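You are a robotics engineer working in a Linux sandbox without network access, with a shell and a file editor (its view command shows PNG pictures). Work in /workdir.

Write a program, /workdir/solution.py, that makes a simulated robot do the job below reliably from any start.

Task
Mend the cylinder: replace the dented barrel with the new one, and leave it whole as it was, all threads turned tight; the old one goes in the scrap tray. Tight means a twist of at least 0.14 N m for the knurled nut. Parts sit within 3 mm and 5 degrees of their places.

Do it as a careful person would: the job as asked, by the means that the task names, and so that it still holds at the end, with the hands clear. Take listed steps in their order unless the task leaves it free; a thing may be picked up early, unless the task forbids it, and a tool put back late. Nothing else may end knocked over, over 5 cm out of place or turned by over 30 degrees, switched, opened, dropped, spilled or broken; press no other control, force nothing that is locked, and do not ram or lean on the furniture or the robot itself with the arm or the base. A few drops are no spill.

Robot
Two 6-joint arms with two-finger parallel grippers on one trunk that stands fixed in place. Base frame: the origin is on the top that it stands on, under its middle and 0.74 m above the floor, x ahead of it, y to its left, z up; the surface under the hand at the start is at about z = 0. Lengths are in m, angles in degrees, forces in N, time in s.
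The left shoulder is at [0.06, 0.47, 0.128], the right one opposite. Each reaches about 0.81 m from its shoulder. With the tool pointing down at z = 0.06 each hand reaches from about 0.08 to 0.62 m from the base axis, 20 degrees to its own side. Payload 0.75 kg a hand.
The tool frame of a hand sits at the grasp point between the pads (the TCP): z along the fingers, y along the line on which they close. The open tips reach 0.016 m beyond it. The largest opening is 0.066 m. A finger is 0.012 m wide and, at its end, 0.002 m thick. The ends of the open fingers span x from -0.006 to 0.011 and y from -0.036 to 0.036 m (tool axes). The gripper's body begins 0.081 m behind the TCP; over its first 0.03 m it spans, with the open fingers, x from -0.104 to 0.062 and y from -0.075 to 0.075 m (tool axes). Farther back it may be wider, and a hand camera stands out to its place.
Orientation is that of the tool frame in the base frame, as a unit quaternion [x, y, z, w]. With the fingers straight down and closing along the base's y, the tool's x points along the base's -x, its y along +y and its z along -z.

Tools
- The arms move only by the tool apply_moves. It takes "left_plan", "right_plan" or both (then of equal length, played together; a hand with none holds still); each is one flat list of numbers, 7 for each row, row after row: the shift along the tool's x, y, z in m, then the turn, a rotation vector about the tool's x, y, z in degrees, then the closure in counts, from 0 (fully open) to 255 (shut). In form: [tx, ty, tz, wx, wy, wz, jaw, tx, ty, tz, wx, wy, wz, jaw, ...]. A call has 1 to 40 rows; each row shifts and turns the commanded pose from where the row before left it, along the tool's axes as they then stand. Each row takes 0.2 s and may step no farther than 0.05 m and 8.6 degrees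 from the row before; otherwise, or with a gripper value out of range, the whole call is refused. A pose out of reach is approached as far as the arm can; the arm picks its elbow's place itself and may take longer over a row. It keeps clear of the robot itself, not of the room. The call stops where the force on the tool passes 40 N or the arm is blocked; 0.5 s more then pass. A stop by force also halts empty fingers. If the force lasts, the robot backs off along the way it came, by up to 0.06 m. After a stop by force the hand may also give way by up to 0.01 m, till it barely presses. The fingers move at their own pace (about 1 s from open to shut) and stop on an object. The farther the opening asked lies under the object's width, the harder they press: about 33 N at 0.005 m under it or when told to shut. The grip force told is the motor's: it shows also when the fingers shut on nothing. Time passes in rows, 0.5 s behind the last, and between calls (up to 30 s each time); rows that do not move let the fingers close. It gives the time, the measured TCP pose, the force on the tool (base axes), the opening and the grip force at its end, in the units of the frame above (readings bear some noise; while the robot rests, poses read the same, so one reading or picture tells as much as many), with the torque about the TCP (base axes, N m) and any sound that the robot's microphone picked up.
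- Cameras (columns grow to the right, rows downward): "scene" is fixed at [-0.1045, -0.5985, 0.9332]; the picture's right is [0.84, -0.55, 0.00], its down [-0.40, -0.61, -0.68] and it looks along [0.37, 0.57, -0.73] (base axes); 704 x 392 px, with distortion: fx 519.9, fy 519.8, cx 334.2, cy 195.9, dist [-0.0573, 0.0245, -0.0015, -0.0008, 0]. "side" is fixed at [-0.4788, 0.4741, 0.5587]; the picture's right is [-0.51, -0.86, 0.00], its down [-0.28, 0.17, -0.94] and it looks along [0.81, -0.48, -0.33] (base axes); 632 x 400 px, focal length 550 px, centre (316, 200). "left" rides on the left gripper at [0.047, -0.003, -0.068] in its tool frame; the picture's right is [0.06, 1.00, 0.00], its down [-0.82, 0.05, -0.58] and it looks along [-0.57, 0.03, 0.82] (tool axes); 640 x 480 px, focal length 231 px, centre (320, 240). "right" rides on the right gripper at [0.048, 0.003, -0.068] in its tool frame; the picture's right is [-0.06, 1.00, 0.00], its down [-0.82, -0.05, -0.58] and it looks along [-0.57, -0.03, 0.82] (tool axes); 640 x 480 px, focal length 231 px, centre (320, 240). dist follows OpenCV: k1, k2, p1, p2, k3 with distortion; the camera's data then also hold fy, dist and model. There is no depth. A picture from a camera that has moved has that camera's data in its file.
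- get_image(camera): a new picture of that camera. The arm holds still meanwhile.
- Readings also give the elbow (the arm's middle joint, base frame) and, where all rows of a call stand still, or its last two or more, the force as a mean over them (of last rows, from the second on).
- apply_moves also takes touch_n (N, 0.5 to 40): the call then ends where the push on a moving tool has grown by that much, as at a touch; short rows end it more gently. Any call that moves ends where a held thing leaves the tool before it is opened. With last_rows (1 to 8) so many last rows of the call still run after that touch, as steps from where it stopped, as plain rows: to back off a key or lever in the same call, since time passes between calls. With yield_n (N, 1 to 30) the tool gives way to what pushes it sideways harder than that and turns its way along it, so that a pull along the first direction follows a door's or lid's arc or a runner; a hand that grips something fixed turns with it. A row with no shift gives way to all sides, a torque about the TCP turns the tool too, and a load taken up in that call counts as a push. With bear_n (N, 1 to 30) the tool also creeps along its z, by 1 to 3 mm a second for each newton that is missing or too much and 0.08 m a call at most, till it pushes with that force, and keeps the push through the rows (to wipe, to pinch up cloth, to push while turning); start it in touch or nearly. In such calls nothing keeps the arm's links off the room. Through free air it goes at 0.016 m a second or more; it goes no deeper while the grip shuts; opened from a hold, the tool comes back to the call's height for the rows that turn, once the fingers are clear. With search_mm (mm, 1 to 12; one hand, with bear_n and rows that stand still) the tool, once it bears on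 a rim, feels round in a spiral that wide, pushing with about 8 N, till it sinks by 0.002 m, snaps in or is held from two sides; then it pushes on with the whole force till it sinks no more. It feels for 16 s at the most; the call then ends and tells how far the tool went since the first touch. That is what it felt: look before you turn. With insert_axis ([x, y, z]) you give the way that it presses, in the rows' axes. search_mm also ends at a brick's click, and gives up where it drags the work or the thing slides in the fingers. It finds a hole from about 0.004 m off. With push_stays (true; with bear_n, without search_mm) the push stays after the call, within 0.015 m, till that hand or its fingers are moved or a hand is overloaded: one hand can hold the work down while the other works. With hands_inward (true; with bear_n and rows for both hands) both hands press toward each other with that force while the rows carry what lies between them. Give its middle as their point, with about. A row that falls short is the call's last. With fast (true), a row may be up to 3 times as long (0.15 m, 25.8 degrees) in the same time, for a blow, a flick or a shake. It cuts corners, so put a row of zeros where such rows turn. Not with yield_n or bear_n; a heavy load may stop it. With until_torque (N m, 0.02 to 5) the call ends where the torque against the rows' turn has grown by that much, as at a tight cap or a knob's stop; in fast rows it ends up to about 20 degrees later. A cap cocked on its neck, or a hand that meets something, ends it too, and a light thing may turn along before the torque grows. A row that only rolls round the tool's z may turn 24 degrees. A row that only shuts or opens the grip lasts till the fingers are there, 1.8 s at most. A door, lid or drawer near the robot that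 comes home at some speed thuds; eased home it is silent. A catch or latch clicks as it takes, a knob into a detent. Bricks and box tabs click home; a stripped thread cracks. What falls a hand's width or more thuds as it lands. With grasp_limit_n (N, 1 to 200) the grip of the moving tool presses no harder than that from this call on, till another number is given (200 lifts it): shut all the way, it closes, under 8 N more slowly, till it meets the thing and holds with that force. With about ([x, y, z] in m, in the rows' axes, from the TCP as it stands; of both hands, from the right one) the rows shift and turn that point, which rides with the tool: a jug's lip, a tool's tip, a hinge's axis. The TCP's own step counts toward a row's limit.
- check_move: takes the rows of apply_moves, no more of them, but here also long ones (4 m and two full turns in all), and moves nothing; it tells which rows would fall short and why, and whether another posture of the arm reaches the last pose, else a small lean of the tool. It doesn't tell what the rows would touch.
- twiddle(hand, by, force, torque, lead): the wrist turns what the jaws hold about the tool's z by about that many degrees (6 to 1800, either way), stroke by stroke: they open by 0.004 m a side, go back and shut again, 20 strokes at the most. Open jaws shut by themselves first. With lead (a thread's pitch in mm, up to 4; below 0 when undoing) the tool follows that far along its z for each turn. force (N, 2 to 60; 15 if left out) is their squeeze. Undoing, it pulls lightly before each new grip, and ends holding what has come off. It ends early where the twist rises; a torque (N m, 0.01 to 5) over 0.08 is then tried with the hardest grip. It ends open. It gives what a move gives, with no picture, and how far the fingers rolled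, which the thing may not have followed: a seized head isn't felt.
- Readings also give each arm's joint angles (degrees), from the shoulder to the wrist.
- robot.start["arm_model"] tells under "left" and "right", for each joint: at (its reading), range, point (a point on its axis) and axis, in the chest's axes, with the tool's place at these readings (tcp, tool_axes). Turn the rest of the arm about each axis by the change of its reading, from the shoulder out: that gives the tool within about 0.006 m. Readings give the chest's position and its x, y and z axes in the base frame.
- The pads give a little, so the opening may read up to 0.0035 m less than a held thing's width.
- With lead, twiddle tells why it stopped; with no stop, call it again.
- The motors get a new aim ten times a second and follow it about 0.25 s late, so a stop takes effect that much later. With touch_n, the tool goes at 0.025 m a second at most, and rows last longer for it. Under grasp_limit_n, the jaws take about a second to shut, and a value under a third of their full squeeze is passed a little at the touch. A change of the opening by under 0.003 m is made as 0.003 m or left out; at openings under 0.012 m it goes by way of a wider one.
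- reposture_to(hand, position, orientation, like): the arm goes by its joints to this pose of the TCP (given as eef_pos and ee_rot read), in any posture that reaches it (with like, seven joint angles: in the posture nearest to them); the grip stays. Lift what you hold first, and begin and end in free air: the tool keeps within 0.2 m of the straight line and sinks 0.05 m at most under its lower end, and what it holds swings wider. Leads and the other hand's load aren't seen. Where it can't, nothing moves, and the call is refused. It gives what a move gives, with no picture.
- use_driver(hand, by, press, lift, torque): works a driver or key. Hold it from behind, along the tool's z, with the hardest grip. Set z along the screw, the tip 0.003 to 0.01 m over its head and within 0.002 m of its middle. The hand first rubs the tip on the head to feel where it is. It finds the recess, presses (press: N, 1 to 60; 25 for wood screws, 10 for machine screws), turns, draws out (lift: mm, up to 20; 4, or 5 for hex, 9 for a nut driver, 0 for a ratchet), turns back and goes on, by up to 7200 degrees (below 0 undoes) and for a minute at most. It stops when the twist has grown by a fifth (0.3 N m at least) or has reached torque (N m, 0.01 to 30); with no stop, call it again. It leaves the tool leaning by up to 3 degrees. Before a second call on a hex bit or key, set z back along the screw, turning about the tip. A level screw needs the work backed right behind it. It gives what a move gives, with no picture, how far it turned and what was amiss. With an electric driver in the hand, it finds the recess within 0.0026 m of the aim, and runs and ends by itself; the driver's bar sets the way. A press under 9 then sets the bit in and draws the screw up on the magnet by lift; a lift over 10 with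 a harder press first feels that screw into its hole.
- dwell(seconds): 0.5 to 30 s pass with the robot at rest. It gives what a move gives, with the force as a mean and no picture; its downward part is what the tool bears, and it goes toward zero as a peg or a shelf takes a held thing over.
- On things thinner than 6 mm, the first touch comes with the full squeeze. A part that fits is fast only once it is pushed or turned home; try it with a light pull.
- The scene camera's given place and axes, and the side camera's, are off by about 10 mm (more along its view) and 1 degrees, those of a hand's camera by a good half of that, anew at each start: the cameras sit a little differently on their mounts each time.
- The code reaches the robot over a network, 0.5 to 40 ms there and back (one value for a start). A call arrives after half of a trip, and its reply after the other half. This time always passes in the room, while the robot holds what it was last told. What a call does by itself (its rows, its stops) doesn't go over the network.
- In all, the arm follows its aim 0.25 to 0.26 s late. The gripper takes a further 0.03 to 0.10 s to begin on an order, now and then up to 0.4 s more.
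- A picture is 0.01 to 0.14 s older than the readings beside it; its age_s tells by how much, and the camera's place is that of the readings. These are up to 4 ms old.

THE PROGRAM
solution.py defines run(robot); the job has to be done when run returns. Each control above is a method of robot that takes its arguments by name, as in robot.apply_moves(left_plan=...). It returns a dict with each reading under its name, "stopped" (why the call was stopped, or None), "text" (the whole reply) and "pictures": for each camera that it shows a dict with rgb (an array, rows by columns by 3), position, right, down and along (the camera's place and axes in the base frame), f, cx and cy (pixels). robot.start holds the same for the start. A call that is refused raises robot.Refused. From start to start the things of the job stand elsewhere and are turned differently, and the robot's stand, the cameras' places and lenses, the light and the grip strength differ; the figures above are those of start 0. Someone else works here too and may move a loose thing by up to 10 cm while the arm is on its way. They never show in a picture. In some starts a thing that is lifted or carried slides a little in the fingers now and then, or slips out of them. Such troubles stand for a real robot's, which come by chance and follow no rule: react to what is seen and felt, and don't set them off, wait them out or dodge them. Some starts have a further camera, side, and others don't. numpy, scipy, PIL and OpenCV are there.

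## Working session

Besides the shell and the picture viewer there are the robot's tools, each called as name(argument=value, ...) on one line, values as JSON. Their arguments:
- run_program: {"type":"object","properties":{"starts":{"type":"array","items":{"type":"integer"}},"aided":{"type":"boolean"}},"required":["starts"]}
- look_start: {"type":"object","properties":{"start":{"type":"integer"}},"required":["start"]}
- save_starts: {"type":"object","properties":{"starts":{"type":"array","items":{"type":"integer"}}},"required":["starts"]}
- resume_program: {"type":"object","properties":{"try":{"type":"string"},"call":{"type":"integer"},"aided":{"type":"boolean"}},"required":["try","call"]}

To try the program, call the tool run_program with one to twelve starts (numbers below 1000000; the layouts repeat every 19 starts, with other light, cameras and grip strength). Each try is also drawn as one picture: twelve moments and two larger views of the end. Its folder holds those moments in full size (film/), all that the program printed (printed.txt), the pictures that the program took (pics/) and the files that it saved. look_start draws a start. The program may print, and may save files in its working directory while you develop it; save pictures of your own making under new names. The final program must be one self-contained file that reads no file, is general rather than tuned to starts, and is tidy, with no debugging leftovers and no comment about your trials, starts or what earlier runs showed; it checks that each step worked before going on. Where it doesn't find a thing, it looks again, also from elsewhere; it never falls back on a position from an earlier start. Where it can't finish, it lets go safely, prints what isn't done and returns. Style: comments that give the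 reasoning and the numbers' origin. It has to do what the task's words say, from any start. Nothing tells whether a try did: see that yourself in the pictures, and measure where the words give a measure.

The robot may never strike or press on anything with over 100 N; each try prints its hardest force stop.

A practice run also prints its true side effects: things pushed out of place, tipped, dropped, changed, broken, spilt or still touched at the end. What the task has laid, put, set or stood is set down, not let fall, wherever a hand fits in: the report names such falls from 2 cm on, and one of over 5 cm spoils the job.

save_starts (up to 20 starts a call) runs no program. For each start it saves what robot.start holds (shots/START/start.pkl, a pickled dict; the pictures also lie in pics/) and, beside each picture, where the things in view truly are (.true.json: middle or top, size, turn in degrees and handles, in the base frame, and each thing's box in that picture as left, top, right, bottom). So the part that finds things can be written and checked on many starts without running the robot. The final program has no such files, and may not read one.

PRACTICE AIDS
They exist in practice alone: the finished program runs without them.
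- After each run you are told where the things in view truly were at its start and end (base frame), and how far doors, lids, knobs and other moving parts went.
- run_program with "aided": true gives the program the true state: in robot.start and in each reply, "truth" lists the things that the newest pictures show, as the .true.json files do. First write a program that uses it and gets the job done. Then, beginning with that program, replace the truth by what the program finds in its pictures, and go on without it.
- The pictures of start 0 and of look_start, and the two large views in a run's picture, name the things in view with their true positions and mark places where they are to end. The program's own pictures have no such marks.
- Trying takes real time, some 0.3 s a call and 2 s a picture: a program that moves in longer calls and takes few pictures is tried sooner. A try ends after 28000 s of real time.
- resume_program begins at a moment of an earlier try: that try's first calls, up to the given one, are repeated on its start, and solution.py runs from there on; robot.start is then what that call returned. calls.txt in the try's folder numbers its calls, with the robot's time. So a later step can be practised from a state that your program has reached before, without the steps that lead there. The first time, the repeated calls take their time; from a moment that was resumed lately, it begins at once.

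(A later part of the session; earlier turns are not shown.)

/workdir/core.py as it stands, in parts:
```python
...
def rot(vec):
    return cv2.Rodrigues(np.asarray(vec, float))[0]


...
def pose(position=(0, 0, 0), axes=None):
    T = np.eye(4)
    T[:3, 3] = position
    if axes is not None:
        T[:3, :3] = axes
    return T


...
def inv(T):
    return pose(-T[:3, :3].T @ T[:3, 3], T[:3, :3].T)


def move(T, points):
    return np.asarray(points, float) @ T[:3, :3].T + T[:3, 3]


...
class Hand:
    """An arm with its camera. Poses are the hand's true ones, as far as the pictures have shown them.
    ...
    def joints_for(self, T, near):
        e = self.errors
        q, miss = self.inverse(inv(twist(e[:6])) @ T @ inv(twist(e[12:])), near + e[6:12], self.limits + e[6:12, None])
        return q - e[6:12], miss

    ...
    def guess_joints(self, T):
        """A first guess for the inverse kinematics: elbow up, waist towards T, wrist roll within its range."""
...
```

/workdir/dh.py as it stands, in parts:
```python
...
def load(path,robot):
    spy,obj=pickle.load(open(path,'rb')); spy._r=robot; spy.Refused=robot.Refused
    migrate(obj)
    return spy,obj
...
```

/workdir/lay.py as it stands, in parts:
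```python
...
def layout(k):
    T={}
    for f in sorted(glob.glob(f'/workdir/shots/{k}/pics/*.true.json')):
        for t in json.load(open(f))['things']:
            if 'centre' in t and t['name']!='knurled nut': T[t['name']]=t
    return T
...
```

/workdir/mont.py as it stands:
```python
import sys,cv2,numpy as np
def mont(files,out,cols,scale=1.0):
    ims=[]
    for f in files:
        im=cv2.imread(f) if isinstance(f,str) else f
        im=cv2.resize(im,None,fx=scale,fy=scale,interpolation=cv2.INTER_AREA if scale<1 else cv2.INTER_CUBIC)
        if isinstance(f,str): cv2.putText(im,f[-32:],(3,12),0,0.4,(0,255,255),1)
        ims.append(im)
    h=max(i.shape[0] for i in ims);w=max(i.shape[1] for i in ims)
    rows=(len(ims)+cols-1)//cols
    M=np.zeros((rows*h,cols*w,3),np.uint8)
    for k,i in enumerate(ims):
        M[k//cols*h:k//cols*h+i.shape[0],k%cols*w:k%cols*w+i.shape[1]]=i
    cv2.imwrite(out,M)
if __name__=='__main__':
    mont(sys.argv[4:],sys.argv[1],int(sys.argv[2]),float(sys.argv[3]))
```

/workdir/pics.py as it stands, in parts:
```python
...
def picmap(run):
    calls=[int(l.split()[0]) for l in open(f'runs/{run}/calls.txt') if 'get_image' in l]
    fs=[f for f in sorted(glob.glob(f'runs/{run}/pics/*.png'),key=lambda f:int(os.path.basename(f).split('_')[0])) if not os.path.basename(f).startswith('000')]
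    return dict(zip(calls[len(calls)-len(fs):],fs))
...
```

```bash
cd /workdir; cat src/p5_things.py; cat src/p0_head.py
```

```text
# ---------------------------------------------------------------- what stands where

TALL = 70 * MM              # the tallest loose thing is a barrel
SURE, LIKELY = 0.72, 0.62   # shares of a part's edges that show: mostly over 0.75 for the part itself, under 0.6 by chance


class Grasp:
    """The tool's pose in a part's frame, the width held, how far the fingers open, and how little the grasp is liked."""

    def __init__(self, T, width, opening, price=0.0):
        self.pose, self.width, self.opening, self.price = T, width, opening, price
        self.by_wall = width < 10 * MM

    @property
    def tilt(self):
        """Degrees between the fingers and the way down the part's axis."""
        return math.degrees(math.acos(np.clip(-self.pose[2, 2], -1, 1)))


def tipped(degrees):
    """A turn of the hand about the line on which its fingers close."""
    return pose(axes=rot([0, math.radians(degrees), 0]))


class Part:
    """A loose part. Sizes in mm: `rings` are heights and radii that enclose it, `grip` is the TCP's height over its seating face."""

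    def __init__(self, name, shape, seat, rings, width, grip, opening, square=False, tube=False, play=0):
        self.name, self.shape, self.seat, self.square, self.tube = name, shape, seat, square, tube
        self.width, self.radius, self.grip, self.opening, self.play = np.array([width, rings[-1][1], grip, opening, play]) * MM
        self.hull = np.concatenate([Shape().circle(0, 0, z, radius, 4 if square else 32).points for z, radius in rings])
        self.centre = (rings[0][0] + rings[-1][0]) / 2 * MM * UP
        # How it may come to rest: a tube is the same either way up, and a nut can also lean on its shank.
        self.tips = (0, 90) if self.tube else (0, 180, 90) if square else (0, 180, 90, 62)
        self.pose, self.mounted = seat, True
        self.turn = 0.0                    # how the hand is turned on it
        self.laid = 0                      # the tip at which it was last put down; None after a fall
        self.tried, self.sought = [], []   # since it was last held: the ways it was reached for, and the places it was thought to be

    def grasps(self, T, mounted):
        """From above, or tilted to reach farther or past the cylinder; a nut is turned with as little tilt as can be.

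        A barrel that stands in a tight corner can be taken by its wall, which gives the hand 25 mm more room.
        A fallen part is taken by its middle, and so near the fingertips that these stay clear of the bench.
        """
        on_thread, tip = mounted and self.play, tip_of(T)
        if tip:
            for tilt in [sign * tilt for tilt in range(tip - 45, min(tip + 46, 181), 15) for sign in (1, -1)]:
                for back in (3, 10.5):
                    T = pose(self.centre) @ FLIP @ tipped(tilt) @ shift(-2.5 * MM, 0, -back * MM)
                    yield Grasp(T, self.width, self.opening, back / 10 + abs(abs(tilt) - tip) / 45)
            return
        for tilt in range(-12, 13) if on_thread else (0, 6, -6, 10, -10, 15, -15, 25, -25, 35, -35, 45, -45):
            yield Grasp(shift(z=self.grip) @ FLIP @ tipped(tilt), self.width, self.opening, abs(tilt) / (3 if on_thread else 12))
            for side in (-25, 25) if self.tube and abs(tilt) <= 15 else ():
                yield Grasp(shift(y=side * MM, z=71 * MM) @ FLIP @ tipped(tilt), 3.5 * MM, 16 * MM, 2 + abs(tilt) / 12)

    @property
    def rise(self):
        return self.pose[2, 3] - self.seat[2, 3]

    @property
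    def seated(self):
        return self.mounted and self.rise < 2 * MM

    @property
    def middle(self):
        return move(self.pose, self.centre)

    def span(self, T):
        """The heights of its lowest and highest points at T."""
        heights = move(T, self.hull)[:, 2]
        return heights.min(), heights.max()

    def way_out(self, T, mounted):
        """How far the part has to rise from T to be over the rods, or over any loose thing."""
        return max((ROD_TOP * MM if mounted else TALL) - self.span(T)[0], 0) + 15 * MM

    def seen_at(self, T):
        """Take a pose from a picture. On its seat only the height is in doubt, as the rods guide every part."""
        off = (inv(self.seat) @ T)[:3, 3]
        self.mounted = norm(off[:2]) < 4 * MM and off[2] > -3 * MM and T[2, 3] < (ROD_TOP - 1) * MM and T[2, 2] > 0.99
        if self.mounted and off[2] < self.play + 3 * MM:
            T = self.seat @ shift(z=max(off[2], 0))
        elif not 3 < lean(T) < 82:
            # Nearly upright or nearly level, it is rather the fit that leans than the part.
            rest = T[:3, 2] * (UP if lean(T) < 45 else 1 - UP)
            T = about(move(T, self.centre), pose(axes=rot(np.cross(T[:3, 2], rest)))) @ T
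        self.pose = T


class Tray:
    def __init__(self, colour, rim):
        self.colour, self.rim, self.floor, self.pose = colour, rim * MM, 4 * MM, None
        self.shape = Shape().outline(*(TRAY_HALF / MM - 1.5), rim, 24)

    def find(self, views):
        """Look for the tray by its colour, then lay its rim onto the picture that shows it best."""
        share, T = find_patch(views, self.colour, self.rim / 2, outside_tray)
        if share > 0.5:
            score, fitted = max((self.fit(view, T) for view in views), key=first)
            self.pose = fitted if score > 0.6 else T

    def fit(self, view, T):
        score, T = fit_thing(view.pic, view.camera, self.shape, T, spread_of([6, 6, 0.5], [0.1, 0.1, 4]), view.hiding)
        return score, shift(*T[:2, 3]) @ spin(heading(T))

    def confirm(self, view):
        """Whether the tray is still in its place: none of what shows of its floor may be wood."""
        level, inside = view.level(self.floor), footprint(self.pose, *TRAY_HALF) < -0.01
        paint, wood = level[self.colour][inside].sum(), level["wood"][inside].sum()
        score, T = self.fit(view, self.pose)
        if wood > 0.1 * paint:
            return False
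        if score > 0.6:
            self.pose = T
        return True

    def covers(self, T, margin=0.0):
        return outside_tray(move(inv(self.pose), T[:3, 3])[:2]) < -margin


class Bench:
    """The cylinder with its parts, the trays, and a map of what the hands must keep clear of."""

    def __init__(self, stand):
        self.stand, self.origin = stand, np.eye(4)
        self.old, self.new = [Part(name, shape, stand @ shift(z=BARREL_SEAT * MM), [(0, 26.1), (70, 26.1)], 52.2, 60, 63, tube=True)
                              for name, shape in (("dented barrel", OLD_BARREL), ("new barrel", NEW_BARREL))]
        self.new.pose, self.new.mounted = None, False
        self.cover = Part("end cover", COVER, stand @ shift(z=COVER_SEAT * MM), [(-5, 42.4), (22, 42.4)], 60, 15, 66, square=True)
        self.nuts = [Part(f"nut {k + 1}", NUT, stand @ shift(x * MM, y * MM, NUT_SEAT * MM), [(0, 6.5), (8, 10.85), (20, 10.85)],
                          21.7, 20.5, 31, play=THREAD) for k, (x, y) in enumerate(CORNERS)]
        self.parts = [self.old, self.new, self.cover] + self.nuts
        self.scrap_tray, self.parts_tray = Tray("red", 35), Tray("blue", 16)
        self.bare = np.zeros(CELLS.shape[:2], bool)
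        self.lifted = None

    def standing(self):
        return [part for part in self.parts if part.pose is not None and part is not self.lifted]

    def trays(self):
        return [tray for tray in (self.scrap_tray, self.parts_tray) if tray.pose is not None]

    def landmarks(self):
        return [(STAND, self.stand)] + [(part.shape, part.seat) for part in self.standing() if part.seated]

    def can_take(self, part):
        """Whether the part's seat is there and not taken by another part."""
        barrels = [barrel for barrel in (self.old, self.new) if barrel.mounted and barrel is not part]
        return self.cover.mounted if part.play else bool(barrels) == (part is self.cover)

    def note(self, views):
        """Mark as bare the one big patch of wood; knots and specks of paint in it don't count, nor brown print beside it."""
        levels = [view.level(0) for view in views]
        votes = sum(ndimage.binary_opening(ndimage.binary_closing(level["wood"]), np.ones((5, 5))).astype(int) for level in levels)
        # Near the cylinder one view is enough, as most are blocked by it. Elsewhere white card can pass for wood in one.
        needed = np.where(footprint(self.stand, 0, 0) < 0.13, 0, 0.4 * sum(level["seen"].astype(int) for level in levels))
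        wood = self.bare | (votes > needed) | (footprint(self.stand, 0.05, 0.075) < 0.02)
        for tray in self.trays():
            wood |= footprint(tray.pose, *TRAY_HALF) < 0.02
        patches = ndimage.label(wood)[0]
        self.bare = ~ndimage.binary_opening(patches != patches[cell_of(self.stand[:3, 3])], np.ones((7, 7)), border_value=1)

    def unknown(self):
        """What was never seen bare is taken to rise as steeply and as high as the leaflet, the tallest thing about.

        That faces the robot within 20 degrees and keeps its height right up to its ends, so what lies ahead is drawn out sideways.
        """
        ahead = (~self.bare & (footprint(self.origin @ shift(x=0.55), 0.3, 0.45) < 0)).astype(np.uint8)
        bars = [cv2.line(np.zeros((61, 61), np.uint8), (0, 30 - k), (60, 30 + k), 1) for k in range(-10, 11, 5)]
        depth = np.min([ndimage.distance_transform_edt(~self.bare | (cv2.dilate(ahead, bar) > 0)) for bar in bars], axis=0)
        return np.minimum(1.8 * CELL * depth, 0.275) * ~self.bare

    def skyline(self, without=None):
        """The height of what stands on each cell."""
        heights = self.unknown()
        mast = self.origin @ shift(x=-0.14)   # the mast leans back from the robot's middle
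        blocks = [(footprint(self.stand, 0.05, 0.075) < 0, 0.013), (footprint(self.stand, 0.04, 0.043) < 0, 0.046),
                  (footprint(self.stand, 0.03, 0.03) < 0, BARREL_SEAT * MM), (footprint(self.stand, 0.026, 0.026) < 0, ROD_TOP * MM),
                  (footprint(self.stand, 0.046, 0.006) < 0, 0.064),   # the port, on one side or the other
                  (footprint(self.origin, 0, 0) < 0.05, 0.08), (footprint(mast, 0.12, 0) < 0.03, 0.6)]
        blocks += [(abs(footprint(tray.pose, *TRAY_HALF) + 0.002) < 0.004, tray.rim) for tray in self.trays()]
        for part in [part for part in self.standing() if part is not without]:
            radius = np.linalg.norm((move(part.pose, part.hull) - part.middle)[:, :2], axis=1).max()
            blocks.append((footprint(pose(part.middle), 0, 0) < radius, part.span(part.pose)[1]))
        for cells, top in blocks:
            heights = np.maximum(heights, cells * top)
        return heights

    def floors(self):
        """The height at which a thing comes to rest on each cell: the bench, a tray, the base plate, or on top of the cylinder."""
        heights = 7.5 * MM * (footprint(self.stand, 0.05, 0.075) < 0)
        heights[footprint(self.stand, 0.03, 0.03) < 0] = (NUT_SEAT if self.cover.seated else ROD_TOP) * MM
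        for tray in self.trays():
            heights[footprint(tray.pose, *TRAY_HALF) < 0] = tray.floor
        return heights

    def on_floor(self, part, T):
        """The part's pose when it has sunk from T onto whatever is under it."""
        return shift(z=self.floors()[cell_of(move(T, part.centre))] - part.span(T)[0]) @ T

    def sight(self, view, part, T, around=0):
        """How well a view shows the part near T, and its pose there; None if it is hidden. It may be so many mm farther off."""
        others = [(STAND, self.stand)] + [(other.shape, other.pose) for other in self.standing() if other is not part] + view.hiding
        turns = part.square or tip_of(T) == 90

        def fitted(T, leaning=0.5):
            spread = spread_of([4, 4, 1.5 + leaning / 3], [leaning, leaning, 5 if turns else 0.01])
            score, T = fit_thing(view.pic, view.camera, part.shape, T, spread, others, pose(move(T, part.centre)))
            # From afar a nut has few edges, which print or a knot in the wood can mimic; its brass they cannot.
            if part.play:
                head = view.hues_at(move(T, NUT_HEAD), others)
                score *= min(1.0, 1.5 - np.mean(head["seen"] & ~head["brass"]))
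            # On its side the polished barrel mirrors the wood along its outline, which then hardly shows, but never along its crest.
            if part.tube and turns:
                score += 0.12 - 0.2 * np.mean(view.hues_at(move(T, BARREL_AXIS) + part.radius * UP, others)["wood"])
            # The fit may have slid onto another part of the same kind.
            if any(norm(other.middle - move(T, part.centre)) < 15 * MM for other in self.standing() if other is not part):
                score = 0.0
            return score - leaning / 100, T

        points, ways = visible_edges(view.pic, inv(T) @ view.camera, [(part.shape, np.eye(4))], moved(inv(T), others))
        if len(points) < 20:
            return 0.0, None
        best = fitted(T)
        if around and best[0] < 0.8:
            shifts = np.arange(-around, around + 0.1, 1.0) * MM
            poses = about(move(T, part.centre), grid_of(shifts, shifts, [0], [0], [0], range(-12, 13, 3) if turns else [0])) @ T
            best = max([best] + [fitted(T) for T in poses[np.argsort(-scan(view.pic, view.camera, points, ways, poses, 2))[:3]]], key=first)
            best = max(best, fitted(best[1], 8), key=first)
        return best

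    def seats(self, part, rise):
        """The part's poses from its seat up the rods."""
        return [part.seat @ shift(z=z) for z in np.arange(0, rise + 1e-6, 3 * MM) if self.can_take(part)]

    def leads(self, view, part, tip, near):
        """The places where a view most looks like the part's upper half when it rests tipped like this: anywhere, or near its last place."""
        pic, eye, floors = view.pic, view.camera[:3, 3], self.floors()
        free = footprint(pose(part.middle), 0, 0) < 0.025 if near else grow(self.bare, 0.03) > 0
        free &= (footprint(self.stand, 0.04, 0.043) > part.width / 2 - 5 * MM) | (floors > TALL)
        for other in self.standing():
            if other is not part and (other.play or not other.mounted):
                free &= footprint(pose(other.middle), 0, 0) > other.width / 2
        rest = spin(heading(part.seat)) @ tipped(tip) @ pose(-part.centre)
        points, ways = part.shape.edges(move(inv(rest), 0.3 * UP))
        upper = np.flatnonzero(move(rest, points)[:, 2] > 0)[::2]
        step = (5 if near else 10) * (2 if part.play else 1)
        yaws = range(0, 180 if part.tube else 360, step) if tip % 180 else range(-45, 45, step) if part.square else [0]
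        pixels = np.stack(np.meshgrid(np.arange(0, pic.width, 3), np.arange(0, pic.height, 3)), -1).reshape(-1, 2)
        pixels = pixels[pic.shows(pixels)]
        if part.play:
            pixels = pixels[ndimage.maximum_filter(hues(pic.image, view.wood)["brass"], 11)[pixels[:, 1], pixels[:, 0]]]
        places = []
        for floor in np.unique(floors):
            middles = pic.on_level(view.camera, pixels, floor - part.span(rest)[0])
            cells = cell_of(middles)
            places += list(middles[free[cells] & (floors[cells] == floor) & (np.linalg.norm(middles - eye, axis=1) < 1.7 * eye[2])])
        if not places:
            return
        poses = np.tile(np.array([spin(yaw) @ rest for yaw in yaws]), (len(places), 1, 1))
        places = np.repeat(places, len(yaws), 0)
        poses[:, :3, 3] += places
        scores = scan(pic, view.camera, points[upper], ways[upper], poses, 2)
        for _ in range(4):
            best = scores.argmax()
            scores[np.linalg.norm(places - places[best], axis=1) < (3 * MM if near else part.radius)] = 0
            yield self.sight(view, part, poses[best], 3 if near else 0)[1]

    def search(self, views, part, least, tips=None, near=False):
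        """Look for a part on the rods and all over the bench, or only near its last place.

        Returns its likeliest pose among those on which the views agree at least this well.
        """
        best = (0.0, None)
        self.cands = []  #dev
        for tip in tips or part.tips:
            leads = [T for view in views for T in self.leads(view, part, tip, near)]
            leads += (self.seats(part, ROD_TOP * MM - part.seat[2, 3]) + [part.pose] * near) * (tip == 0)
            for T in [T for T in leads if T is not None]:
                fits = [(*self.sight(view, part, T), (0.35 / norm(T[:3, 3] - view.camera[:3, 3])) ** 2) for view in views]
                fits = [fit for fit in fits if fit[1] is not None]
                # Near views count for more, and half a far view's vote for chance keeps a single likeness from winning.
                score = np.average([fit[0] for fit in fits] + [0.5], weights=[fit[2] for fit in fits] + [0.5])
                if fits: self.cands.append((score, max(fits, key=first)[1], [f[0] for f in fits]))  #dev
                # Whoever moves a part leaves it the same way up.
                score -= 0.1 * (part.laid not in (None, tip_of(T)))
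                if score > least:
                    T = max(fits, key=first)[1]
                    misled = 0 if near else sum(norm(move(T, part.centre) - place) < 20 * MM for place in part.sought)
                    best = max(best, (score - 0.08 * min(misled, 3), T), key=first)
            if best[0] > SURE and not near:
                break
        self.score = best[0]  #dev
        return best[1]
"""Mend the cylinder: nuts, cover and dented barrel come off, then the new barrel, the cover and the nuts go on.

The parts fit within a millimetre, while the motors' readings are off by many. So all is measured with the hand cameras:
edge models are fitted to their pictures, and the cylinder, which stands fixed, tells each hand where it truly is.
Every step is checked by sight, by the fingers' opening or by torque, and is tried again after a new look if it has failed.
"""
import math
from contextlib import suppress

import cv2
import numpy as np
from scipy import linalg, ndimage
from scipy.spatial.transform import Rotation

MM = 0.001
UP = np.array([0.0, 0.0, 1.0])


# ---------------------------------------------------------------- poses

def rot(vec):
    return cv2.Rodrigues(np.asarray(vec, float))[0]


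def rotvec(matrix):
    return Rotation.from_matrix(matrix).as_rotvec()


def pose(position=(0, 0, 0), axes=None):
    T = np.eye(4)
    T[:3, 3] = position
    if axes is not None:
        T[:3, :3] = axes
    return T


def spin(degrees):
    return pose(axes=rot(UP * math.radians(degrees)))


def shift(x=0.0, y=0.0, z=0.0):
    return pose((x, y, z))


def inv(T):
    return pose(-T[:3, :3].T @ T[:3, 3], T[:3, :3].T)


def move(T, points):
    return np.asarray(points, float) @ T[:3, :3].T + T[:3, 3]


def twist(d):
    """Six numbers (shift, rotation vector) as a pose."""
    return pose(d[:3], rot(d[3:]))


def untwist(T):
    return np.r_[T[:3, 3], rotvec(T[:3, :3])]


def wrap(degrees, period=360.0):
    return (degrees + period / 2) % period - period / 2


def heading(T):
    return math.degrees(math.atan2(T[1, 0], T[0, 0]))


def lean(T):
    """Degrees between a pose's z axis and the vertical, either way up."""
    return math.degrees(math.acos(min(1.0, abs(T[2, 2]))))


def tip_of(T):
    """0 for a thing that stands upright, 90 for one on its side, 180 for one on its head."""
    return 0 if T[2, 2] > 0.95 else 180 if T[2, 2] < -0.95 else 90


def about(point, motions):
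    """Turns about a point instead of the origin."""
    return pose(point) @ motions @ pose(-point)


def norm(v):
    return float(np.linalg.norm(v))


def first(pair):
    return pair[0]
```

```bash
cd /workdir; cat pics.py; cat replay.py | head -60; cat dev.py | head -120; sed -n '770,1003p' runs/045_start217/calls.txt | awk '{printf "%s:%s:%s ", $1,$2,substr($4,1,3)}'; echo; cat runs/045_start217/pics/909_right.json
```

```text
"""pics.py RUN call [call...] -> v/m.png montage of the pictures taken at (or next after) these calls"""
import sys,glob,os
from mont import mont
def picmap(run):
    calls=[int(l.split()[0]) for l in open(f'runs/{run}/calls.txt') if 'get_image' in l]
    fs=[f for f in sorted(glob.glob(f'runs/{run}/pics/*.png'),key=lambda f:int(os.path.basename(f).split('_')[0])) if not os.path.basename(f).startswith('000')]
    return dict(zip(calls[len(calls)-len(fs):],fs))
if __name__=='__main__':
    m=picmap(sys.argv[1]);fs=[m[min(c for c in m if c>=int(a))] for a in sys.argv[2:]]
    print(fs);mont(fs,'v/m.png',2 if len(fs)<5 else 3,1.0 if len(fs)<5 else .75)
"""replay.py RUN : feed the recorded replies to the present code (valid while its decisions are the same); writes /tmp/rp/RUN/log.txt, looks.pkl"""
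from dh import *
import dev,core,sys,json
from pics import picmap
def picdata(f):
    d=json.load(open(f[:-4]+'.json'));d['rgb']=cv2.imread(f)[:,:,::-1];return d
class Replay:
    class Refused(Exception): pass
    def __init__(s,run):
        s.L=pickle.load(open(f'/workdir/runs/{run}/calls.pkl','rb'));s.m={k:'/workdir/'+v for k,v in picmap(run).items()};s.k=0
        s.start=pickle.load(open(f'/workdir/runs/{run}/step0.pkl','rb'))[0].start
    def __getattr__(s,name):
        def g(**a):
            n,k,b,r=s.L[s.k];s.k+=1
            assert k==name,(n,k,name)
            r=dict(r)
            if k=='get_image': r['pictures']={a['camera']:picdata(s.m[n])}
            return r
        return g
if __name__=='__main__':
    run=sys.argv[1];r=Replay(run);os.makedirs('/tmp/rp/'+run,exist_ok=True);os.chdir('/tmp/rp/'+run);dev.go(r)
    os.system(f'cp looks.pkl /workdir/runs/{run}/')
"""dev harness: logs every step of core.Job into log.txt, checkpoints before each step"""
from dh import *
import core,traceback,functools
LOG=None;ROB=None
def log(*a):
    print(ROB.n,'t%.0f'%(ROB.log[-1][3].get('t',0) if ROB.log and 't' in ROB.log[-1][3] else ROB.t),*a,file=LOG,flush=True)
def fmt(T): d=untwist(T);return '[%.1f %.1f %.1f|%.1f %.1f %.1f]'%(*(d[:3]*1e3),*np.degrees(d[3:]))
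def xy(T): return '(%.3f %.3f %.4f %d)'%(*T[:3,3],heading(T)) if T[2,2]>.999 else '(%.3f %.3f %.4f axis %d TIP %d)'%(*T[:3,3],math.degrees(math.atan2(T[1,2],T[0,2])),math.degrees(math.acos(max(-1,T[2,2]))))
def hook(cls,name,before=None,after=None):
    f=getattr(cls,name)
    @functools.wraps(f)
    def g(s,*a,**k):
        c=before(s,*a,**k) if before else None
        r=f(s,*a,**k)
        if after: after(s,r,c,*a,**k)
        return r
    setattr(cls,name,g)
def short(a): return {k:v for k,v in a.items() if 'plan' not in k}
def setup(robot):
    global LOG,ROB
    LOG=open('log.txt','w');ROB=robot;robot.t=0
    def call_after(s,r,c,rows,aim,**k):
        robot.t=s.reply['t']
        if r: log('  TWIST',s.name,k,'roll %.0f'%s.roll,'Mz %.2f'%s.torque)
        snd=[l for l in s.reply['text'].split('\n') if 'sound' in l or 'thud' in l or 'crack' in l or 'click' in l]
        if snd: log('  SOUND',snd)
    hook(Hand,'call',None,call_after)
    hook(Hand,'locate',lambda s,*a:s.tool,lambda s,r,c,*a:s.score and log('   locate',s.name,r,'%.2f'%s.score,fmt(inv(c)@s.tool)))
    hook(Hand,'settle',lambda s,*a,**k:robot.n,lambda s,r,c,T,*a,**k:(not r or robot.n-c>5) and log('   settle',r,robot.n-c,fmt(inv(T)@s.tool)))
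    hook(Job,'check_hold',lambda s,h,p:h.hold,lambda s,r,c,h,p:log('   hold %.2f'%h.hold_score,fmt(h.hold@inv(c)),h.gap))
    hook(Missing,'__init__',lambda s,p,v:log('   confirm',p.name,False,'%.2f'%p.score))
    hook(Job,'confirm',lambda s,p,v:p.pose,lambda s,r,c,p,v:log('   confirm',p.name,True,'%.2f'%p.score,fmt(inv(c)@p.pose) if c is not None else '',p.mounted,'rise %.1f'%(p.rise*1e3) if p.mounted else xy(p.pose)))
    hook(Job,'take',lambda s,h,p,t,g:log(' TAKE',p.name,h.name,'turn',t,'tilt %.0f'%math.degrees(math.acos(min(1,-g.pose[2,2]))),'WALL' if g.by_wall else '',xy(p.pose)),lambda s,r,c,h,*a:log(' taken',h.gap,h.reply[h.name+'_gripper_force']))
    hook(Job,'put',lambda s,h,w,stop=None:log(' PUT',h.part.name,w,'via' if stop else ''))
    hook(Job,'thread_on',lambda s,*a:robot.n,lambda s,r,c,h,T,l,w:log('  threaded',r,robot.n-c,fmt(inv(T)@h.held)))
    hook(Hand,'dip',lambda s,d:s.held,lambda s,r,c,d:log('   dip %.1f'%(d*1e3),'from %.1f'%(c[2,3]*1e3),np.round((s.held-c)[:3,3]*1e3,1)))
    hook(Hand,'feel_to',lambda s,*a:robot.n,lambda s,r,c,T,st:log('  felt %.1f'%(r*1e3),robot.n-c,'off',np.round((s.tool-T)[:3,3]*1e3,1)))
    robot.moves=[]
    hook(Hand,'follow',lambda s,p:(s.q,s.aim,s.middle),lambda s,r,c,p:robot.moves.append((robot.n,s.name,*c,np.array(p),s.q,s.aim,bool(s.part))))
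    hook(Hand,'roll_to',None,lambda s,r,c,roll,jaw,step=23.9,**k:jaw==SHUT and abs(roll)==SWING and log('    stroke %d %.2f gap %.4f'%(s.roll,s.torque,s.gap)))
    hook(Job,'survey',lambda s,h:log(' SURVEY'),lambda s,r,c,h:log(' surveyed',[xy(t.pose) for t in s.bench.trays()],xy(s.bench.stand),xy(s.bench.origin)))
    hook(Bench,'search',None,lambda s,r,c,v,p,least,tips=None,near=False:log('  search',p.name,'near'*near,'%.2f'%s.score,r is not None and xy(r),'best raw %.2f'%max([c[0] for c in s.cands]+[0])))
    hook(Tray,'confirm',lambda s,v:s.pose,lambda s,r,c,v:log('   tray',s.colour,r,fmt(inv(c)@s.pose)))
    hook(Job,'tighten',None,lambda s,r,c,h,n,z:log('  tighten',r,np.round(getattr(n,'torques',[]),2),h.gap,h.reply[h.name+'_gripper_force']))
    hook(Job,'roll_out',lambda s,p:log(' ROLL',p.name,xy(p.pose)))
    hook(Job,'recover',lambda s:log(' RECOVER',s.hands[0].gap))
    hook(Job,'place_hand',None,lambda s,r,c,h,p:log('   place',h.name,h in s.placed,'soft %.1f'%h.softness))
    robot.looks=[]
    def looked(s,v,c,h):
        b=s.bench
        if v is None: return
        robot.looks.append(dict(n=robot.n,hand=h.name,camera=v.camera,wood=v.wood,soft=h.softness,free=np.packbits(v.pic.free),placed=h in s.placed,
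            held=h.part and (h.part.name,h.held),truth=robot.truth,origin=h.base,
            parts=b and [(p.pose,p.mounted) for p in b.parts],trays=b and [b.scrap_tray.pose,b.parts_tray.pose]))
    hook(Job,'look',None,looked)
    def step(s,p,w):
        k=16-len(s.steps);log('STEP',k,p.name,w)
        keep=robot.log;robot.log=[];pickle.dump((robot,s),open('step%d.pkl'%k,'wb'));robot.log=keep
    hook(Job,'persist',step)
    def pr(*a): log('SAY',*a);print(robot.n,*a)
    core.print=pr
def go(robot,resume=None,do=Job.mend):
    if resume: robot,job=load(resume,robot)
    else: robot=Spy(robot);job=Job(robot)
    setup(robot)
    try: do(job);log('END')
    except Exception as e:
        log(traceback.format_exc());print('FAIL',robot.n,repr(e),traceback.format_exc().split('\n')[-5:-3])
    finally: pickle.dump(robot.log,open('calls.pkl','wb'));pickle.dump(robot.moves,open('moves.pkl','wb'));pickle.dump(robot.looks,open('looks.pkl','wb'))

def drops(plan):
    """inject slip-outs: plan = {(part name, n-th lift of it)}; the fingers open at the end of that lift"""
    counts={}
    look=Job.look;take=Job.take;armed=[False]
    def take2(s,h,p,t,g):
        counts[p.name]=counts.get(p.name,0)+1;armed[0]=(p.name,counts[p.name]) in plan
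        try: return take(s,h,p,t,g)
        finally: armed[0]=False
    def look2(s,h):
        if armed[0] and h.part:
            armed[0]=False;log(' DROP',h.part.name,xy(h.held))
            h.set_jaw(float(243*(1-min(h.gap+.006,.066)/.066)));h.set_jaw(SHUT);h.set_jaw(SHUT)
        return look(s,h)
    Job.take=take2;Job.look=look2
def start_no():
    import re;return int(re.search(r'start(\d+)',os.getcwd()).group(1))

def verify(job):
    """turn each nut on in small steps and note at which torque it starts to follow"""
    for nut in job.bench.nuts:
        hand,turn,grasp=job.takings(nut)[0][1:]
        job.reach_for(hand,nut,turn,grasp)
        job.regrip(hand,nut,0,-30);hand.roll_to(-20,hand.ajar,3)
        idle=[]
        for k in range(4): hand.roll_to(hand.roll+3,hand.ajar);idle.append(hand.torque)
        hand.set_jaw(SHUT);rows=[]
        def yaw():
            ROB.get_image(camera='scene')
            c=[t for t in ROB.truth if t['name']=='end cover'][0]['centre'];o=(nut.seat[:3,3]-job.bench.stand[:3,3])
            return min([t for t in ROB.truth if t['name']=='knurled nut'],key=lambda t:norm((np.array(t['centre'])-c-o)[:2]))['yaw']
        y0=yaw()
        for k in range(16):
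            hand.roll_to(hand.roll+3,SHUT);tq=hand.torque;d=wrap(y0-yaw());rows.append('%.2f/%d'%(tq,d))
            if d>=4: break
        log('VERIFY',nut.name,'idle %.3f'%np.mean(idle),*rows)
        job.back_off(hand,nut)
def mend_verify(job):
    job.mend();log('MENDED');verify(job)
770:1328.2:app 771:1328.2:get 772:1334.6:app 773:1334.6:get 774:1338.2:app 775:1338.2:get 776:1341.3:app 777:1341.4:get 778:1346.7:app 779:1346.7:get 780:1353.5:app 781:1353.5:get 782:1355.5:app 783:1355.5:get 784:1356.5:app 785:1357.6:app 786:1358.7:app 787:1359.8:app 788:1361.0:app 789:1362.1:app 790:1363.0:app 791:1363.9:app 792:1364.8:app 793:1366.0:app 794:1368.3:app 795:1368.3:get 796:1370.0:app 797:1378.2:app 798:1379.9:app 799:1379.9:get 800:1383.0:app 801:1383.0:get 802:1384.0:app 803:1385.0:app 804:1385.7:rep 805:1387.6:app 806:1395.7:app 807:1397.3:app 808:1397.3:get 809:1400.4:app 810:1400.4:get 811:1401.4:app 812:1402.3:app 813:1403.2:app 814:1404.2:app 815:1405.1:app 816:1406.0:app 817:1406.9:app 818:1407.9:app 819:1409.0:app 820:1410.5:app 821:1410.5:get 822:1412.8:app 823:1419.3:app 824:1419.3:get 825:1426.3:app 826:1426.3:get 827:1432.7:app 828:1432.7:get 829:1436.3:app 830:1436.3:get 831:1439.5:app 832:1439.5:get 833:1445.5:app 834:1445.5:get 835:1453.0:app 836:1453.0:get 837:1455.0:app 838:1455.0:get 839:1456.2:app 840:1457.3:app 841:1458.5:app 842:1459.7:app 843:1460.8:app 844:1463.1:app 845:1463.1:get 846:1464.8:app 847:1473.0:app 848:1474.7:app 849:1474.7:get 850:1477.9:app 851:1477.9:get 852:1478.8:app 853:1479.8:app 854:1480.7:app 855:1481.6:app 856:1482.5:app 857:1483.5:app 858:1484.4:app 859:1485.3:app 860:1486.2:app 861:1487.1:app 862:1488.1:app 863:1489.0:app 864:1490.1:app 865:1491.0:app 866:1492.2:app 867:1493.3:app 868:1494.6:app 869:1495.5:app 870:1497.9:app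 871:1506.0:app 872:1507.6:app 873:1507.6:get 874:1510.7:app 875:1510.7:get 876:1511.7:app 877:1512.6:app 878:1513.5:app 879:1514.5:app 880:1515.4:app 881:1516.3:app 882:1517.2:app 883:1518.2:app 884:1519.3:app 885:1520.8:app 886:1520.8:get 887:1523.0:app 888:1529.6:app 889:1529.6:get 890:1536.6:app 891:1536.6:get 892:1543.2:app 893:1543.2:get 894:1546.8:app 895:1546.8:get 896:1550.0:app 897:1550.0:get 898:1556.0:app 899:1556.0:get 900:1563.3:app 901:1563.4:get 902:1565.3:app 903:1565.3:get 904:1566.5:app 905:1567.6:app 906:1568.7:app 907:1569.9:app 908:1570.8:app 909:1571.7:app 910:1572.6:app 911:1573.5:app 912:1574.7:app 913:1577.0:app 914:1577.0:get 915:1578.5:app 916:1586.8:app 917:1588.5:app 918:1588.5:get 919:1591.7:app 920:1591.7:get 921:1592.6:app 922:1593.5:app 923:1594.5:app 924:1595.4:app 925:1596.3:app 926:1597.2:app 927:1598.1:app 928:1599.1:app 929:1600.0:app 930:1601.2:app 931:1601.9:rep 932:1603.8:app 933:1612.0:app 934:1613.5:app 935:1613.5:get 936:1616.7:app 937:1616.7:get 938:1617.6:app 939:1618.6:app 940:1619.5:app 941:1620.6:app 942:1621.5:app 943:1622.5:app 944:1623.4:app 945:1624.3:app 946:1625.4:app 947:1627.0:app 948:1627.0:get 949:1629.2:app 950:1635.7:app 951:1635.7:get 952:1642.7:app 953:1642.8:get 954:1649.1:app 955:1649.2:get 956:1652.7:app 957:1652.7:get 958:1655.9:app 959:1655.9:get 960:1661.6:app 961:1661.6:get 962:1668.7:app 963:1668.7:get 964:1670.6:app 965:1670.7:get 966:1671.6:app 967:1672.7:app 968:1673.8:app 969:1675.0:app 970:1676.1:app 971:1677.2:app 972:1678.1:app 973:1679.5:app 974:1681.8:app 975:1681.8:get 976:1683.5:app 977:1691.7:app 978:1693.4:app 979:1693.4:get 980:1696.6:app 981:1696.6:get 982:1697.5:app 983:1698.3:app 984:1699.1:rep 985:1701.0:app 986:1709.1:app 987:1710.7:app 988:1710.7:get 989:1713.9:app 990:1713.9:get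 991:1714.8:app 992:1715.7:app 993:1716.7:app 994:1717.8:app 995:1718.7:app 996:1719.7:app 997:1720.6:app 998:1721.5:app 999:1722.6:app 1000:1724.1:app 1001:1724.1:get 1002:1725.6:app 1003:1731.7:app 
{"position": [0.3167, 0.157, 0.1369], "right": [0.844, -0.5358, 0.0213], "down": [-0.5238, -0.8323, -0.1817], "along": [0.115, 0.1422, -0.9831], "f": 231.0, "cx": 320.0, "cy": 240.0, "age_s": 0.086}
```

View /workdir/runs/045_start217/film/10_1495s.png

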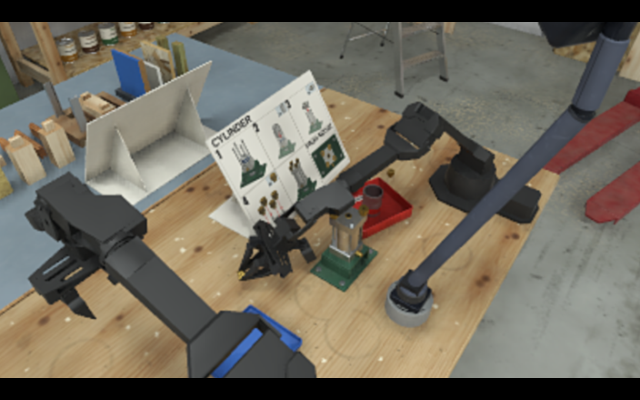

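```bash
cd /workdir; cat > t30.py <<'E'
from dh import *
import json,core
from pics import picmap
st=pickle.load(open('runs/042_start149/step0.pkl','rb'))[0].start
class R: start=st
h=Hand(R,'right')
print('hand_length',h.hand_length,'arm',h.arm_length,h.pivots)
m=picmap('045_start217')
from lay import layout
print(layout(8))
for c in (771,783,795,799,801,810,838,849,851,875,918,920,979,981):
    d=json.load(open(m[c][:-4]+'.json'))
    cam=pose(d['position'],np.array([d['right'],d['down'],d['along']]).T)
    T=cam@inv(h.given_mount)
    q,miss=h.joints_for(T,h.guess_joints(T))
    F=np.eye(4);P=[]
    for k in range(6):
        P.append(move(F,h.pivots[k]));Rr=rot(h.axes[k]*(q[k]-h.rest[k]));F=F@pose(h.pivots[k]-Rr@h.pivots[k],Rr)
    print(c,os.path.basename(m[c]),'tcp',T[:3,3].round(3),'z',T[:3,2].round(2),'q',np.degrees(q).round(0),'miss %.4f'%miss,'elbow',P[2].round(3),'wrist',P[4].round(3))
E
python3 t30.py; cat lay.py | head -30; cat src/p4_bench.py | sed -n 1,50p
```

```text
hand_length 0.19970663484221046 arm 0.6058827238575526 [[ 0.06   -0.47    0.0801]
 [ 0.06   -0.47    0.1281]
 [ 0.0172 -0.47    0.431 ]
 [ 0.2069 -0.4699  0.4944]
 [ 0.3017 -0.4698  0.5261]
 [ 0.3008 -0.47    0.4214]]
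{'new barrel': {'name': 'new barrel', 'centre': [0.176, 0.126, 0.035], 'size': [0.053, 0.053, 0.07], 'yaw': 127.0, 'tilt': 0, 'foot_top_z': [0.0, 0.07], 'box': [235, 245, 263, 288]}, 'end cover': {'name': 'end cover', 'centre': [0.185, -0.025, 0.149], 'size': [0.06, 0.06, 0.027], 'yaw': -90.0, 'tilt': 0, 'foot_top_z': [0.135, 0.162], 'box': [285, 215, 334, 239]}, 'dented barrel': {'name': 'dented barrel', 'centre': [0.185, -0.025, 0.105], 'size': [0.053, 0.053, 0.07], 'yaw': -90.0, 'tilt': 0, 'foot_top_z': [0.07, 0.14], 'box': [294, 234, 325, 274]}, 'leaflet': {'name': 'leaflet', 'centre': [0.479, -0.15, 0.133], 'size': [0.42, 0.193, 0.265], 'yaw': -88.0, 'tilt': 0, 'foot_top_z': [0.0, 0.265], 'box': [340, 133, 585, 315]}, 'scrap tray': {'name': 'scrap tray', 'centre': [0.23, -0.218, 0.018], 'size': [0.17, 0.15, 0.035], 'yaw': -111.0, 'tilt': 0, 'foot_top_z': [0.0, 0.035], 'box': [351, 283, 488, 368]}, 'blue parts tray': {'name': 'blue parts tray', 'centre': [0.205, 0.295, 0.008], 'size': [0.17, 0.15, 0.016], 'yaw': -90.0, 'tilt': 0, 'foot_top_z': [0.0, 0.016], 'box': [159, 234, 243, 275]}}
771 827_right.png tcp [ 0.195 -0.163  0.321] z [ 0.02 -0.03 -1.  ] q [  67.   -1.   73.   -2.  109. -145.] miss 0.0000 elbow [ 0.081 -0.42   0.429] wrist [ 0.191 -0.157  0.521]
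783 840_right.png tcp [ 0.372 -0.078  0.048] z [ 0.72  0.13 -0.68] q [ 65.  24. 107. -67.  40. 100.] miss 0.0000 elbow [ 0.133 -0.311  0.379] wrist [ 0.229 -0.104  0.184]
795 852_right.png tcp [ 0.371 -0.081  0.108] z [ 0.72  0.13 -0.69] q [ 65.  17. 104. -58.  45.  87.] miss 0.0000 elbow [ 0.12  -0.34   0.398] wrist [ 0.228 -0.106  0.245]
799 856_right.png tcp [0.328 0.165 0.102] z [ 0.39  0.57 -0.72] q [  70.   46.   53.  -16.   39. -163.] miss 0.0000 elbow [ 0.148 -0.228  0.293] wrist [0.249 0.051 0.246]
801 858_right.png tcp [0.328 0.172 0.058] z [ 0.39  0.61 -0.69] q [  70.   49.   57.  -19.   30. -159.] miss 0.0000 elbow [ 0.151 -0.22   0.279] wrist [0.249 0.051 0.196]
810 867_right.png tcp [ 0.369 -0.079  0.039] z [ 0.71  0.13 -0.69] q [ 65.  24. 107. -68.  40. 101.] miss 0.0000 elbow [ 0.134 -0.308  0.377] wrist [ 0.227 -0.105  0.177]
838 896_right.png tcp [ 0.371 -0.077  0.047] z [ 0.72  0.14 -0.69] q [ 65.  24. 107. -67.  40. 100.] miss 0.0000 elbow [ 0.133 -0.311  0.379] wrist [ 0.228 -0.104  0.184]
849 907_right.png tcp [0.327 0.162 0.097] z [ 0.39  0.56 -0.73] q [  70.   46.   54.  -16.   39. -163.] miss 0.0000 elbow [ 0.148 -0.228  0.294] wrist [0.248 0.05  0.243]
851 909_right.png tcp [0.327 0.169 0.056] z [ 0.39  0.6  -0.7 ] q [  70.   49.   57.  -20.   30. -158.] miss 0.0000 elbow [ 0.15 -0.22  0.28] wrist [0.248 0.05  0.195]
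875 934_right.png tcp [ 0.37  -0.077  0.039] z [ 0.71  0.13 -0.69] q [ 65.  25. 107. -68.  40. 102.] miss 0.0000 elbow [ 0.134 -0.307  0.376] wrist [ 0.228 -0.103  0.177]
918 978_right.png tcp [0.329 0.163 0.098] z [ 0.39  0.56 -0.73] q [  70.   46.   53.  -16.   39. -163.] miss 0.0000 elbow [ 0.148 -0.228  0.293] wrist [0.25  0.05  0.243]
920 980_right.png tcp [0.326 0.17  0.057] z [ 0.39  0.6  -0.7 ] q [  70.   49.   58.  -20.   30. -158.] miss 0.0000 elbow [ 0.15 -0.22  0.28] wrist [0.247 0.05  0.196]
979 1040_right.png tcp [0.329 0.165 0.097] z [ 0.39  0.57 -0.73] q [  70.   47.   52.  -16.   39. -164.] miss 0.0000 elbow [ 0.149 -0.226  0.29 ] wrist [0.251 0.052 0.242]
981 1042_right.png tcp [0.328 0.172 0.058] z [ 0.4   0.6  -0.69] q [  70.   49.   57.  -20.   30. -158.] miss 0.0000 elbow [ 0.15  -0.219  0.278] wrist [0.248 0.052 0.196]
import json,glob,pickle,numpy as np
def layout(k):
    T={}
    for f in sorted(glob.glob(f'/workdir/shots/{k}/pics/*.true.json')):
        for t in json.load(open(f))['things']:
            if 'centre' in t and t['name']!='knurled nut': T[t['name']]=t
    return T
if __name__=='__main__':
  for k in range(19):
    T=layout(k);s=pickle.load(open(f'shots/{k}/start.pkl','rb'))
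    f=lambda n:'%s'%((tuple(round(x,3) for x in T[n]['centre'][:2])+(int(T[n]['yaw']),)) if n in T else None,)
    print(k,'cyl',f('end cover'),'new',f('new barrel'),'parts',f('blue parts tray'),'scrap',f('scrap tray'),'leaf',f('leaflet'),'L',np.round(s['left_eef_pos'],2),'R',np.round(s['right_eef_pos'],2),set(T)-{'end cover','new barrel','blue parts tray','scrap tray','leaflet','dented barrel'} or '')
# ---------------------------------------------------------------- the bench as a map

CELL = 0.005
CELLS = np.stack(np.meshgrid(np.arange(-0.25, 0.75, CELL), np.arange(-0.75, 0.75, CELL), indexing="ij"), -1)


def cell_of(points):
    index = np.rint((np.asarray(points)[..., :2] - CELLS[0, 0]) / CELL).astype(int)
    return tuple(np.moveaxis(np.clip(index, 0, np.array(CELLS.shape[:2]) - 1), -1, 0))


def footprint(T, half_x, half_y):
    """Each cell's distance from a rectangle; negative inside it."""
    beyond = abs((CELLS - T[:2, 3]) @ spin(heading(T))[:2, :2]) - (half_x, half_y)
    return np.linalg.norm(np.maximum(beyond, 0), axis=2) + np.minimum(beyond.max(2), 0)


def grow(grid, radius):
    size = 2 * round(radius / CELL) + 1
    return cv2.dilate(grid.astype(np.float32), cv2.getStructuringElement(cv2.MORPH_ELLIPSE, (size, size)))


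def tint(colours):
    """Colour without brightness, as a complex number: its angle is the hue and its size the saturation."""
    r, g, b = np.moveaxis(np.log(colours + 4), -1, 0)
    return r - (g + b) / 2 + 0.866j * (g - b)


def wood_tint(pic):
    """Most of what lies above the fingers in a hand's picture is bench."""
    tints = tint(pic.image[:pic.height * 2 // 5:2, ::2]).ravel()
    warm = tints[(abs(tints) > 0.15) & (abs(np.angle(tints) - 0.63) < 0.35)]
    return complex(np.median(warm.real), np.median(warm.imag))


def hues(colours, wood):
    """Which colours are wood, paint or metal. They are judged against the wood, as the cameras differ in saturation."""
    ratio = tint(colours) / wood
    strength, hue, lit = abs(ratio), np.degrees(np.angle(ratio)), colours.max(-1) > 40

    def near(angle, width):
        return lit & (abs(wrap(hue - angle)) < width)

    # Brass is a little yellower and much deeper than the wood; where it glares it is paler but yellower still.
    brass = near(24, 21) & (strength > 0.55) & (strength + hue / 18 > 1.7)
    return {"wood": (abs(ratio - 1.12) < 0.45) & (colours[..., 1] > 55) & ~brass, "brass": brass,
            "red": near(-36, 16) & (strength > 1.2), "blue": near(185, 35) & (strength > 0.5)}


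class View:
```

```bash
cd /workdir; cp -r src src_045; cat ed.py; cat fakeall.py; sed -n 1,80p fake.py; cat t26.py; cat /tmp/sol_drop2.py
```

```text
def sub(path,old,new,count=1):
    s=open(path).read()
    assert s.count(old)>=1,(path,old)
    assert count!=1 or s.count(old)==1,(path,old,s.count(old))
    open(path,'w').write(s.replace(old,new))
def between(path,a,b,new):
    s=open(path).read()
    i=s.index(a);j=s.index(b,i) if b else len(s)
    open(path,'w').write(s[:i]+new+s[j:])
P0,P1,P2,P3,P4,P5,P6,P7=sorted(__import__('glob').glob('/workdir/src/p*.py'))[:8]
import glob,re,subprocess,sys,os
best={}
for p in sorted(glob.glob('runs/0*_start*/step0.pkl')):
    best[int(re.search(r'start(\d+)',p).group(1))%19]=p
print(sorted(best))
for k in ([int(a) for a in sys.argv[1:]] or sorted(best)):
    r=subprocess.run(['python3','fake.py',best[k]],capture_output=True,text=True)
    log=open('/tmp/fk/log.txt').read().split('\n')
    takes=[' '.join(l.split()[3:]).split('(')[0] for l in log if ' TAKE' in l and 'barrel' in l]
    print(k,best[k],(r.stdout+r.stderr[-300:]).strip().replace('\n',' | ')[-300:],takes,flush=True)
"""kinematic stand-in for the robot, to catch slips in the motion logic; vision is bypassed"""
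from dh import *
import dev,core,sys
class Fake:
    class Refused(Exception): pass
    def __init__(s,job):
        s.job=job;s.H={h.name:h for h in job.hands};s.q={h.name:h.aim.copy() for h in job.hands};s.gap={n:.0659 for n in s.H};s.t=0;s.start={};s.turn=0
    def reply(s,stopped=None,tq=0):
        r=dict(t=s.t,stopped=stopped,text='')
        for n,h in s.H.items():
            T=h.forward(s.q[n])[0];a=np.zeros(7);a[h.live]=np.degrees(s.q[n])
            r.update({n+'_finger_gap':s.gap[n],n+'_joint angles':a,n+'_eef_pos':T[:3,3],n+'_ee_rot':Rotation.from_matrix(T[:3,:3]).as_quat(),n+'_moment':-T[:3,2]*tq,n+'_gripper_force':33,n+'_force':[0,0,0]})
        return r
    def apply_moves(s,**k):
        n='left' if 'left_plan' in k else 'right';h=s.H[n];rows=np.array(k[n+'_plan']).reshape(-1,7);assert len(rows)<=40
        for row in rows:
            assert norm(row[:3])<=.05 and (norm(row[3:6])<=8.6 or (norm(row[:5])==0 and abs(row[5])<=24)) and 0<=row[6]<=255,row
            s.q[n]=h.inverse(h.forward(s.q[n])[0]@twist(np.r_[row[:3],np.radians(row[3:6])]),s.q[n],s.q[n][:,None]+[-1,1])[0];s.t+=.2
            s.gap[n]=h.grasp.width-.001 if row[6]==255 else .066*(1-row[6]/243)
        s.t+=.5
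        return s.reply('torque grew' if k.get('until_torque',1)<.1 else None,.3)
    def reposture_to(s,**k): s.q[k['hand']]=np.radians(np.array(k['like'])[s.H[k['hand']].live]);return s.reply()
def blind():
    core.SLACK[:]=0
    Job.look=lambda s,h:None
    def confirm(s,p,v): p.score=1;p.seen_at(p.pose);return True
    Job.review=lambda s:None;Job.confirm=confirm;Tray.confirm=lambda s,v:True
def load_job(path):
    spy,job=pickle.load(open(path,'rb'));b=job.bench
    migrate(job)
    for h in job.hands: h.middle=np.zeros(6);h.aim=h.q.copy()
    spy._r=Fake(job);spy.Refused=Fake.Refused;spy.log=[]
    return spy,job
if __name__=='__main__':
    blind();os.makedirs('/tmp/fk',exist_ok=True)
    spy,job=load_job(sys.argv[1]);os.chdir('/tmp/fk');dev.setup(spy);job.mend();print('done',spy.n,spy._r.t)
from dh import *
spy,job=pickle.load(open('runs/038_start77/step10.pkl','rb'));migrate(job);b=job.bench;p=b.nuts[2]
print(job.hands[0].name)
for x,y in ((.184,.331),(.23,.31)):
    T=shift(x,y)@spin(40)@tipped(180);p.pose=shift(z=-p.span(T)[0])@T;p.mounted=False
    pl=Planner(b,p);ways=pl.takings(job.hands,p.pose,False)
    print([(round(c,1),h.name,t,round(g.tilt),g.price) for c,h,t,g in ways])
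    t0=time.time();best=pl.righting(job.hands,ways);print(best[0],best[1].name,best[2],best[3].tilt,best[4][0],time.time()-t0)
    spots=pl.spots(job.hands,p.middle,24,.04)
    print(np.array([s[:2,3] for s in spots]).round(3).tolist())
import sys; sys.path.insert(0,'/workdir')
import dev
C,O,N='end cover','dented barrel','new barrel'
def n(*a): return {('nut %d'%(k//10),k%10) for k in a}
PLAN={77:n(12,22,32,42),72:n(21,42,12),70:n(42)|{(N,1)},74:n(12,32)|{(N,1)},130:n(12,22,32),131:n(32,42),132:n(22,42),133:n(11,32,42),134:n(12)|{(C,2)},137:n(12,22,32),141:n(22,32),135:{(O,1)}|n(42)}
def run(robot):
    dev.drops(PLAN[dev.start_no()])
    dev.go(robot,do=dev.mend_verify)
```

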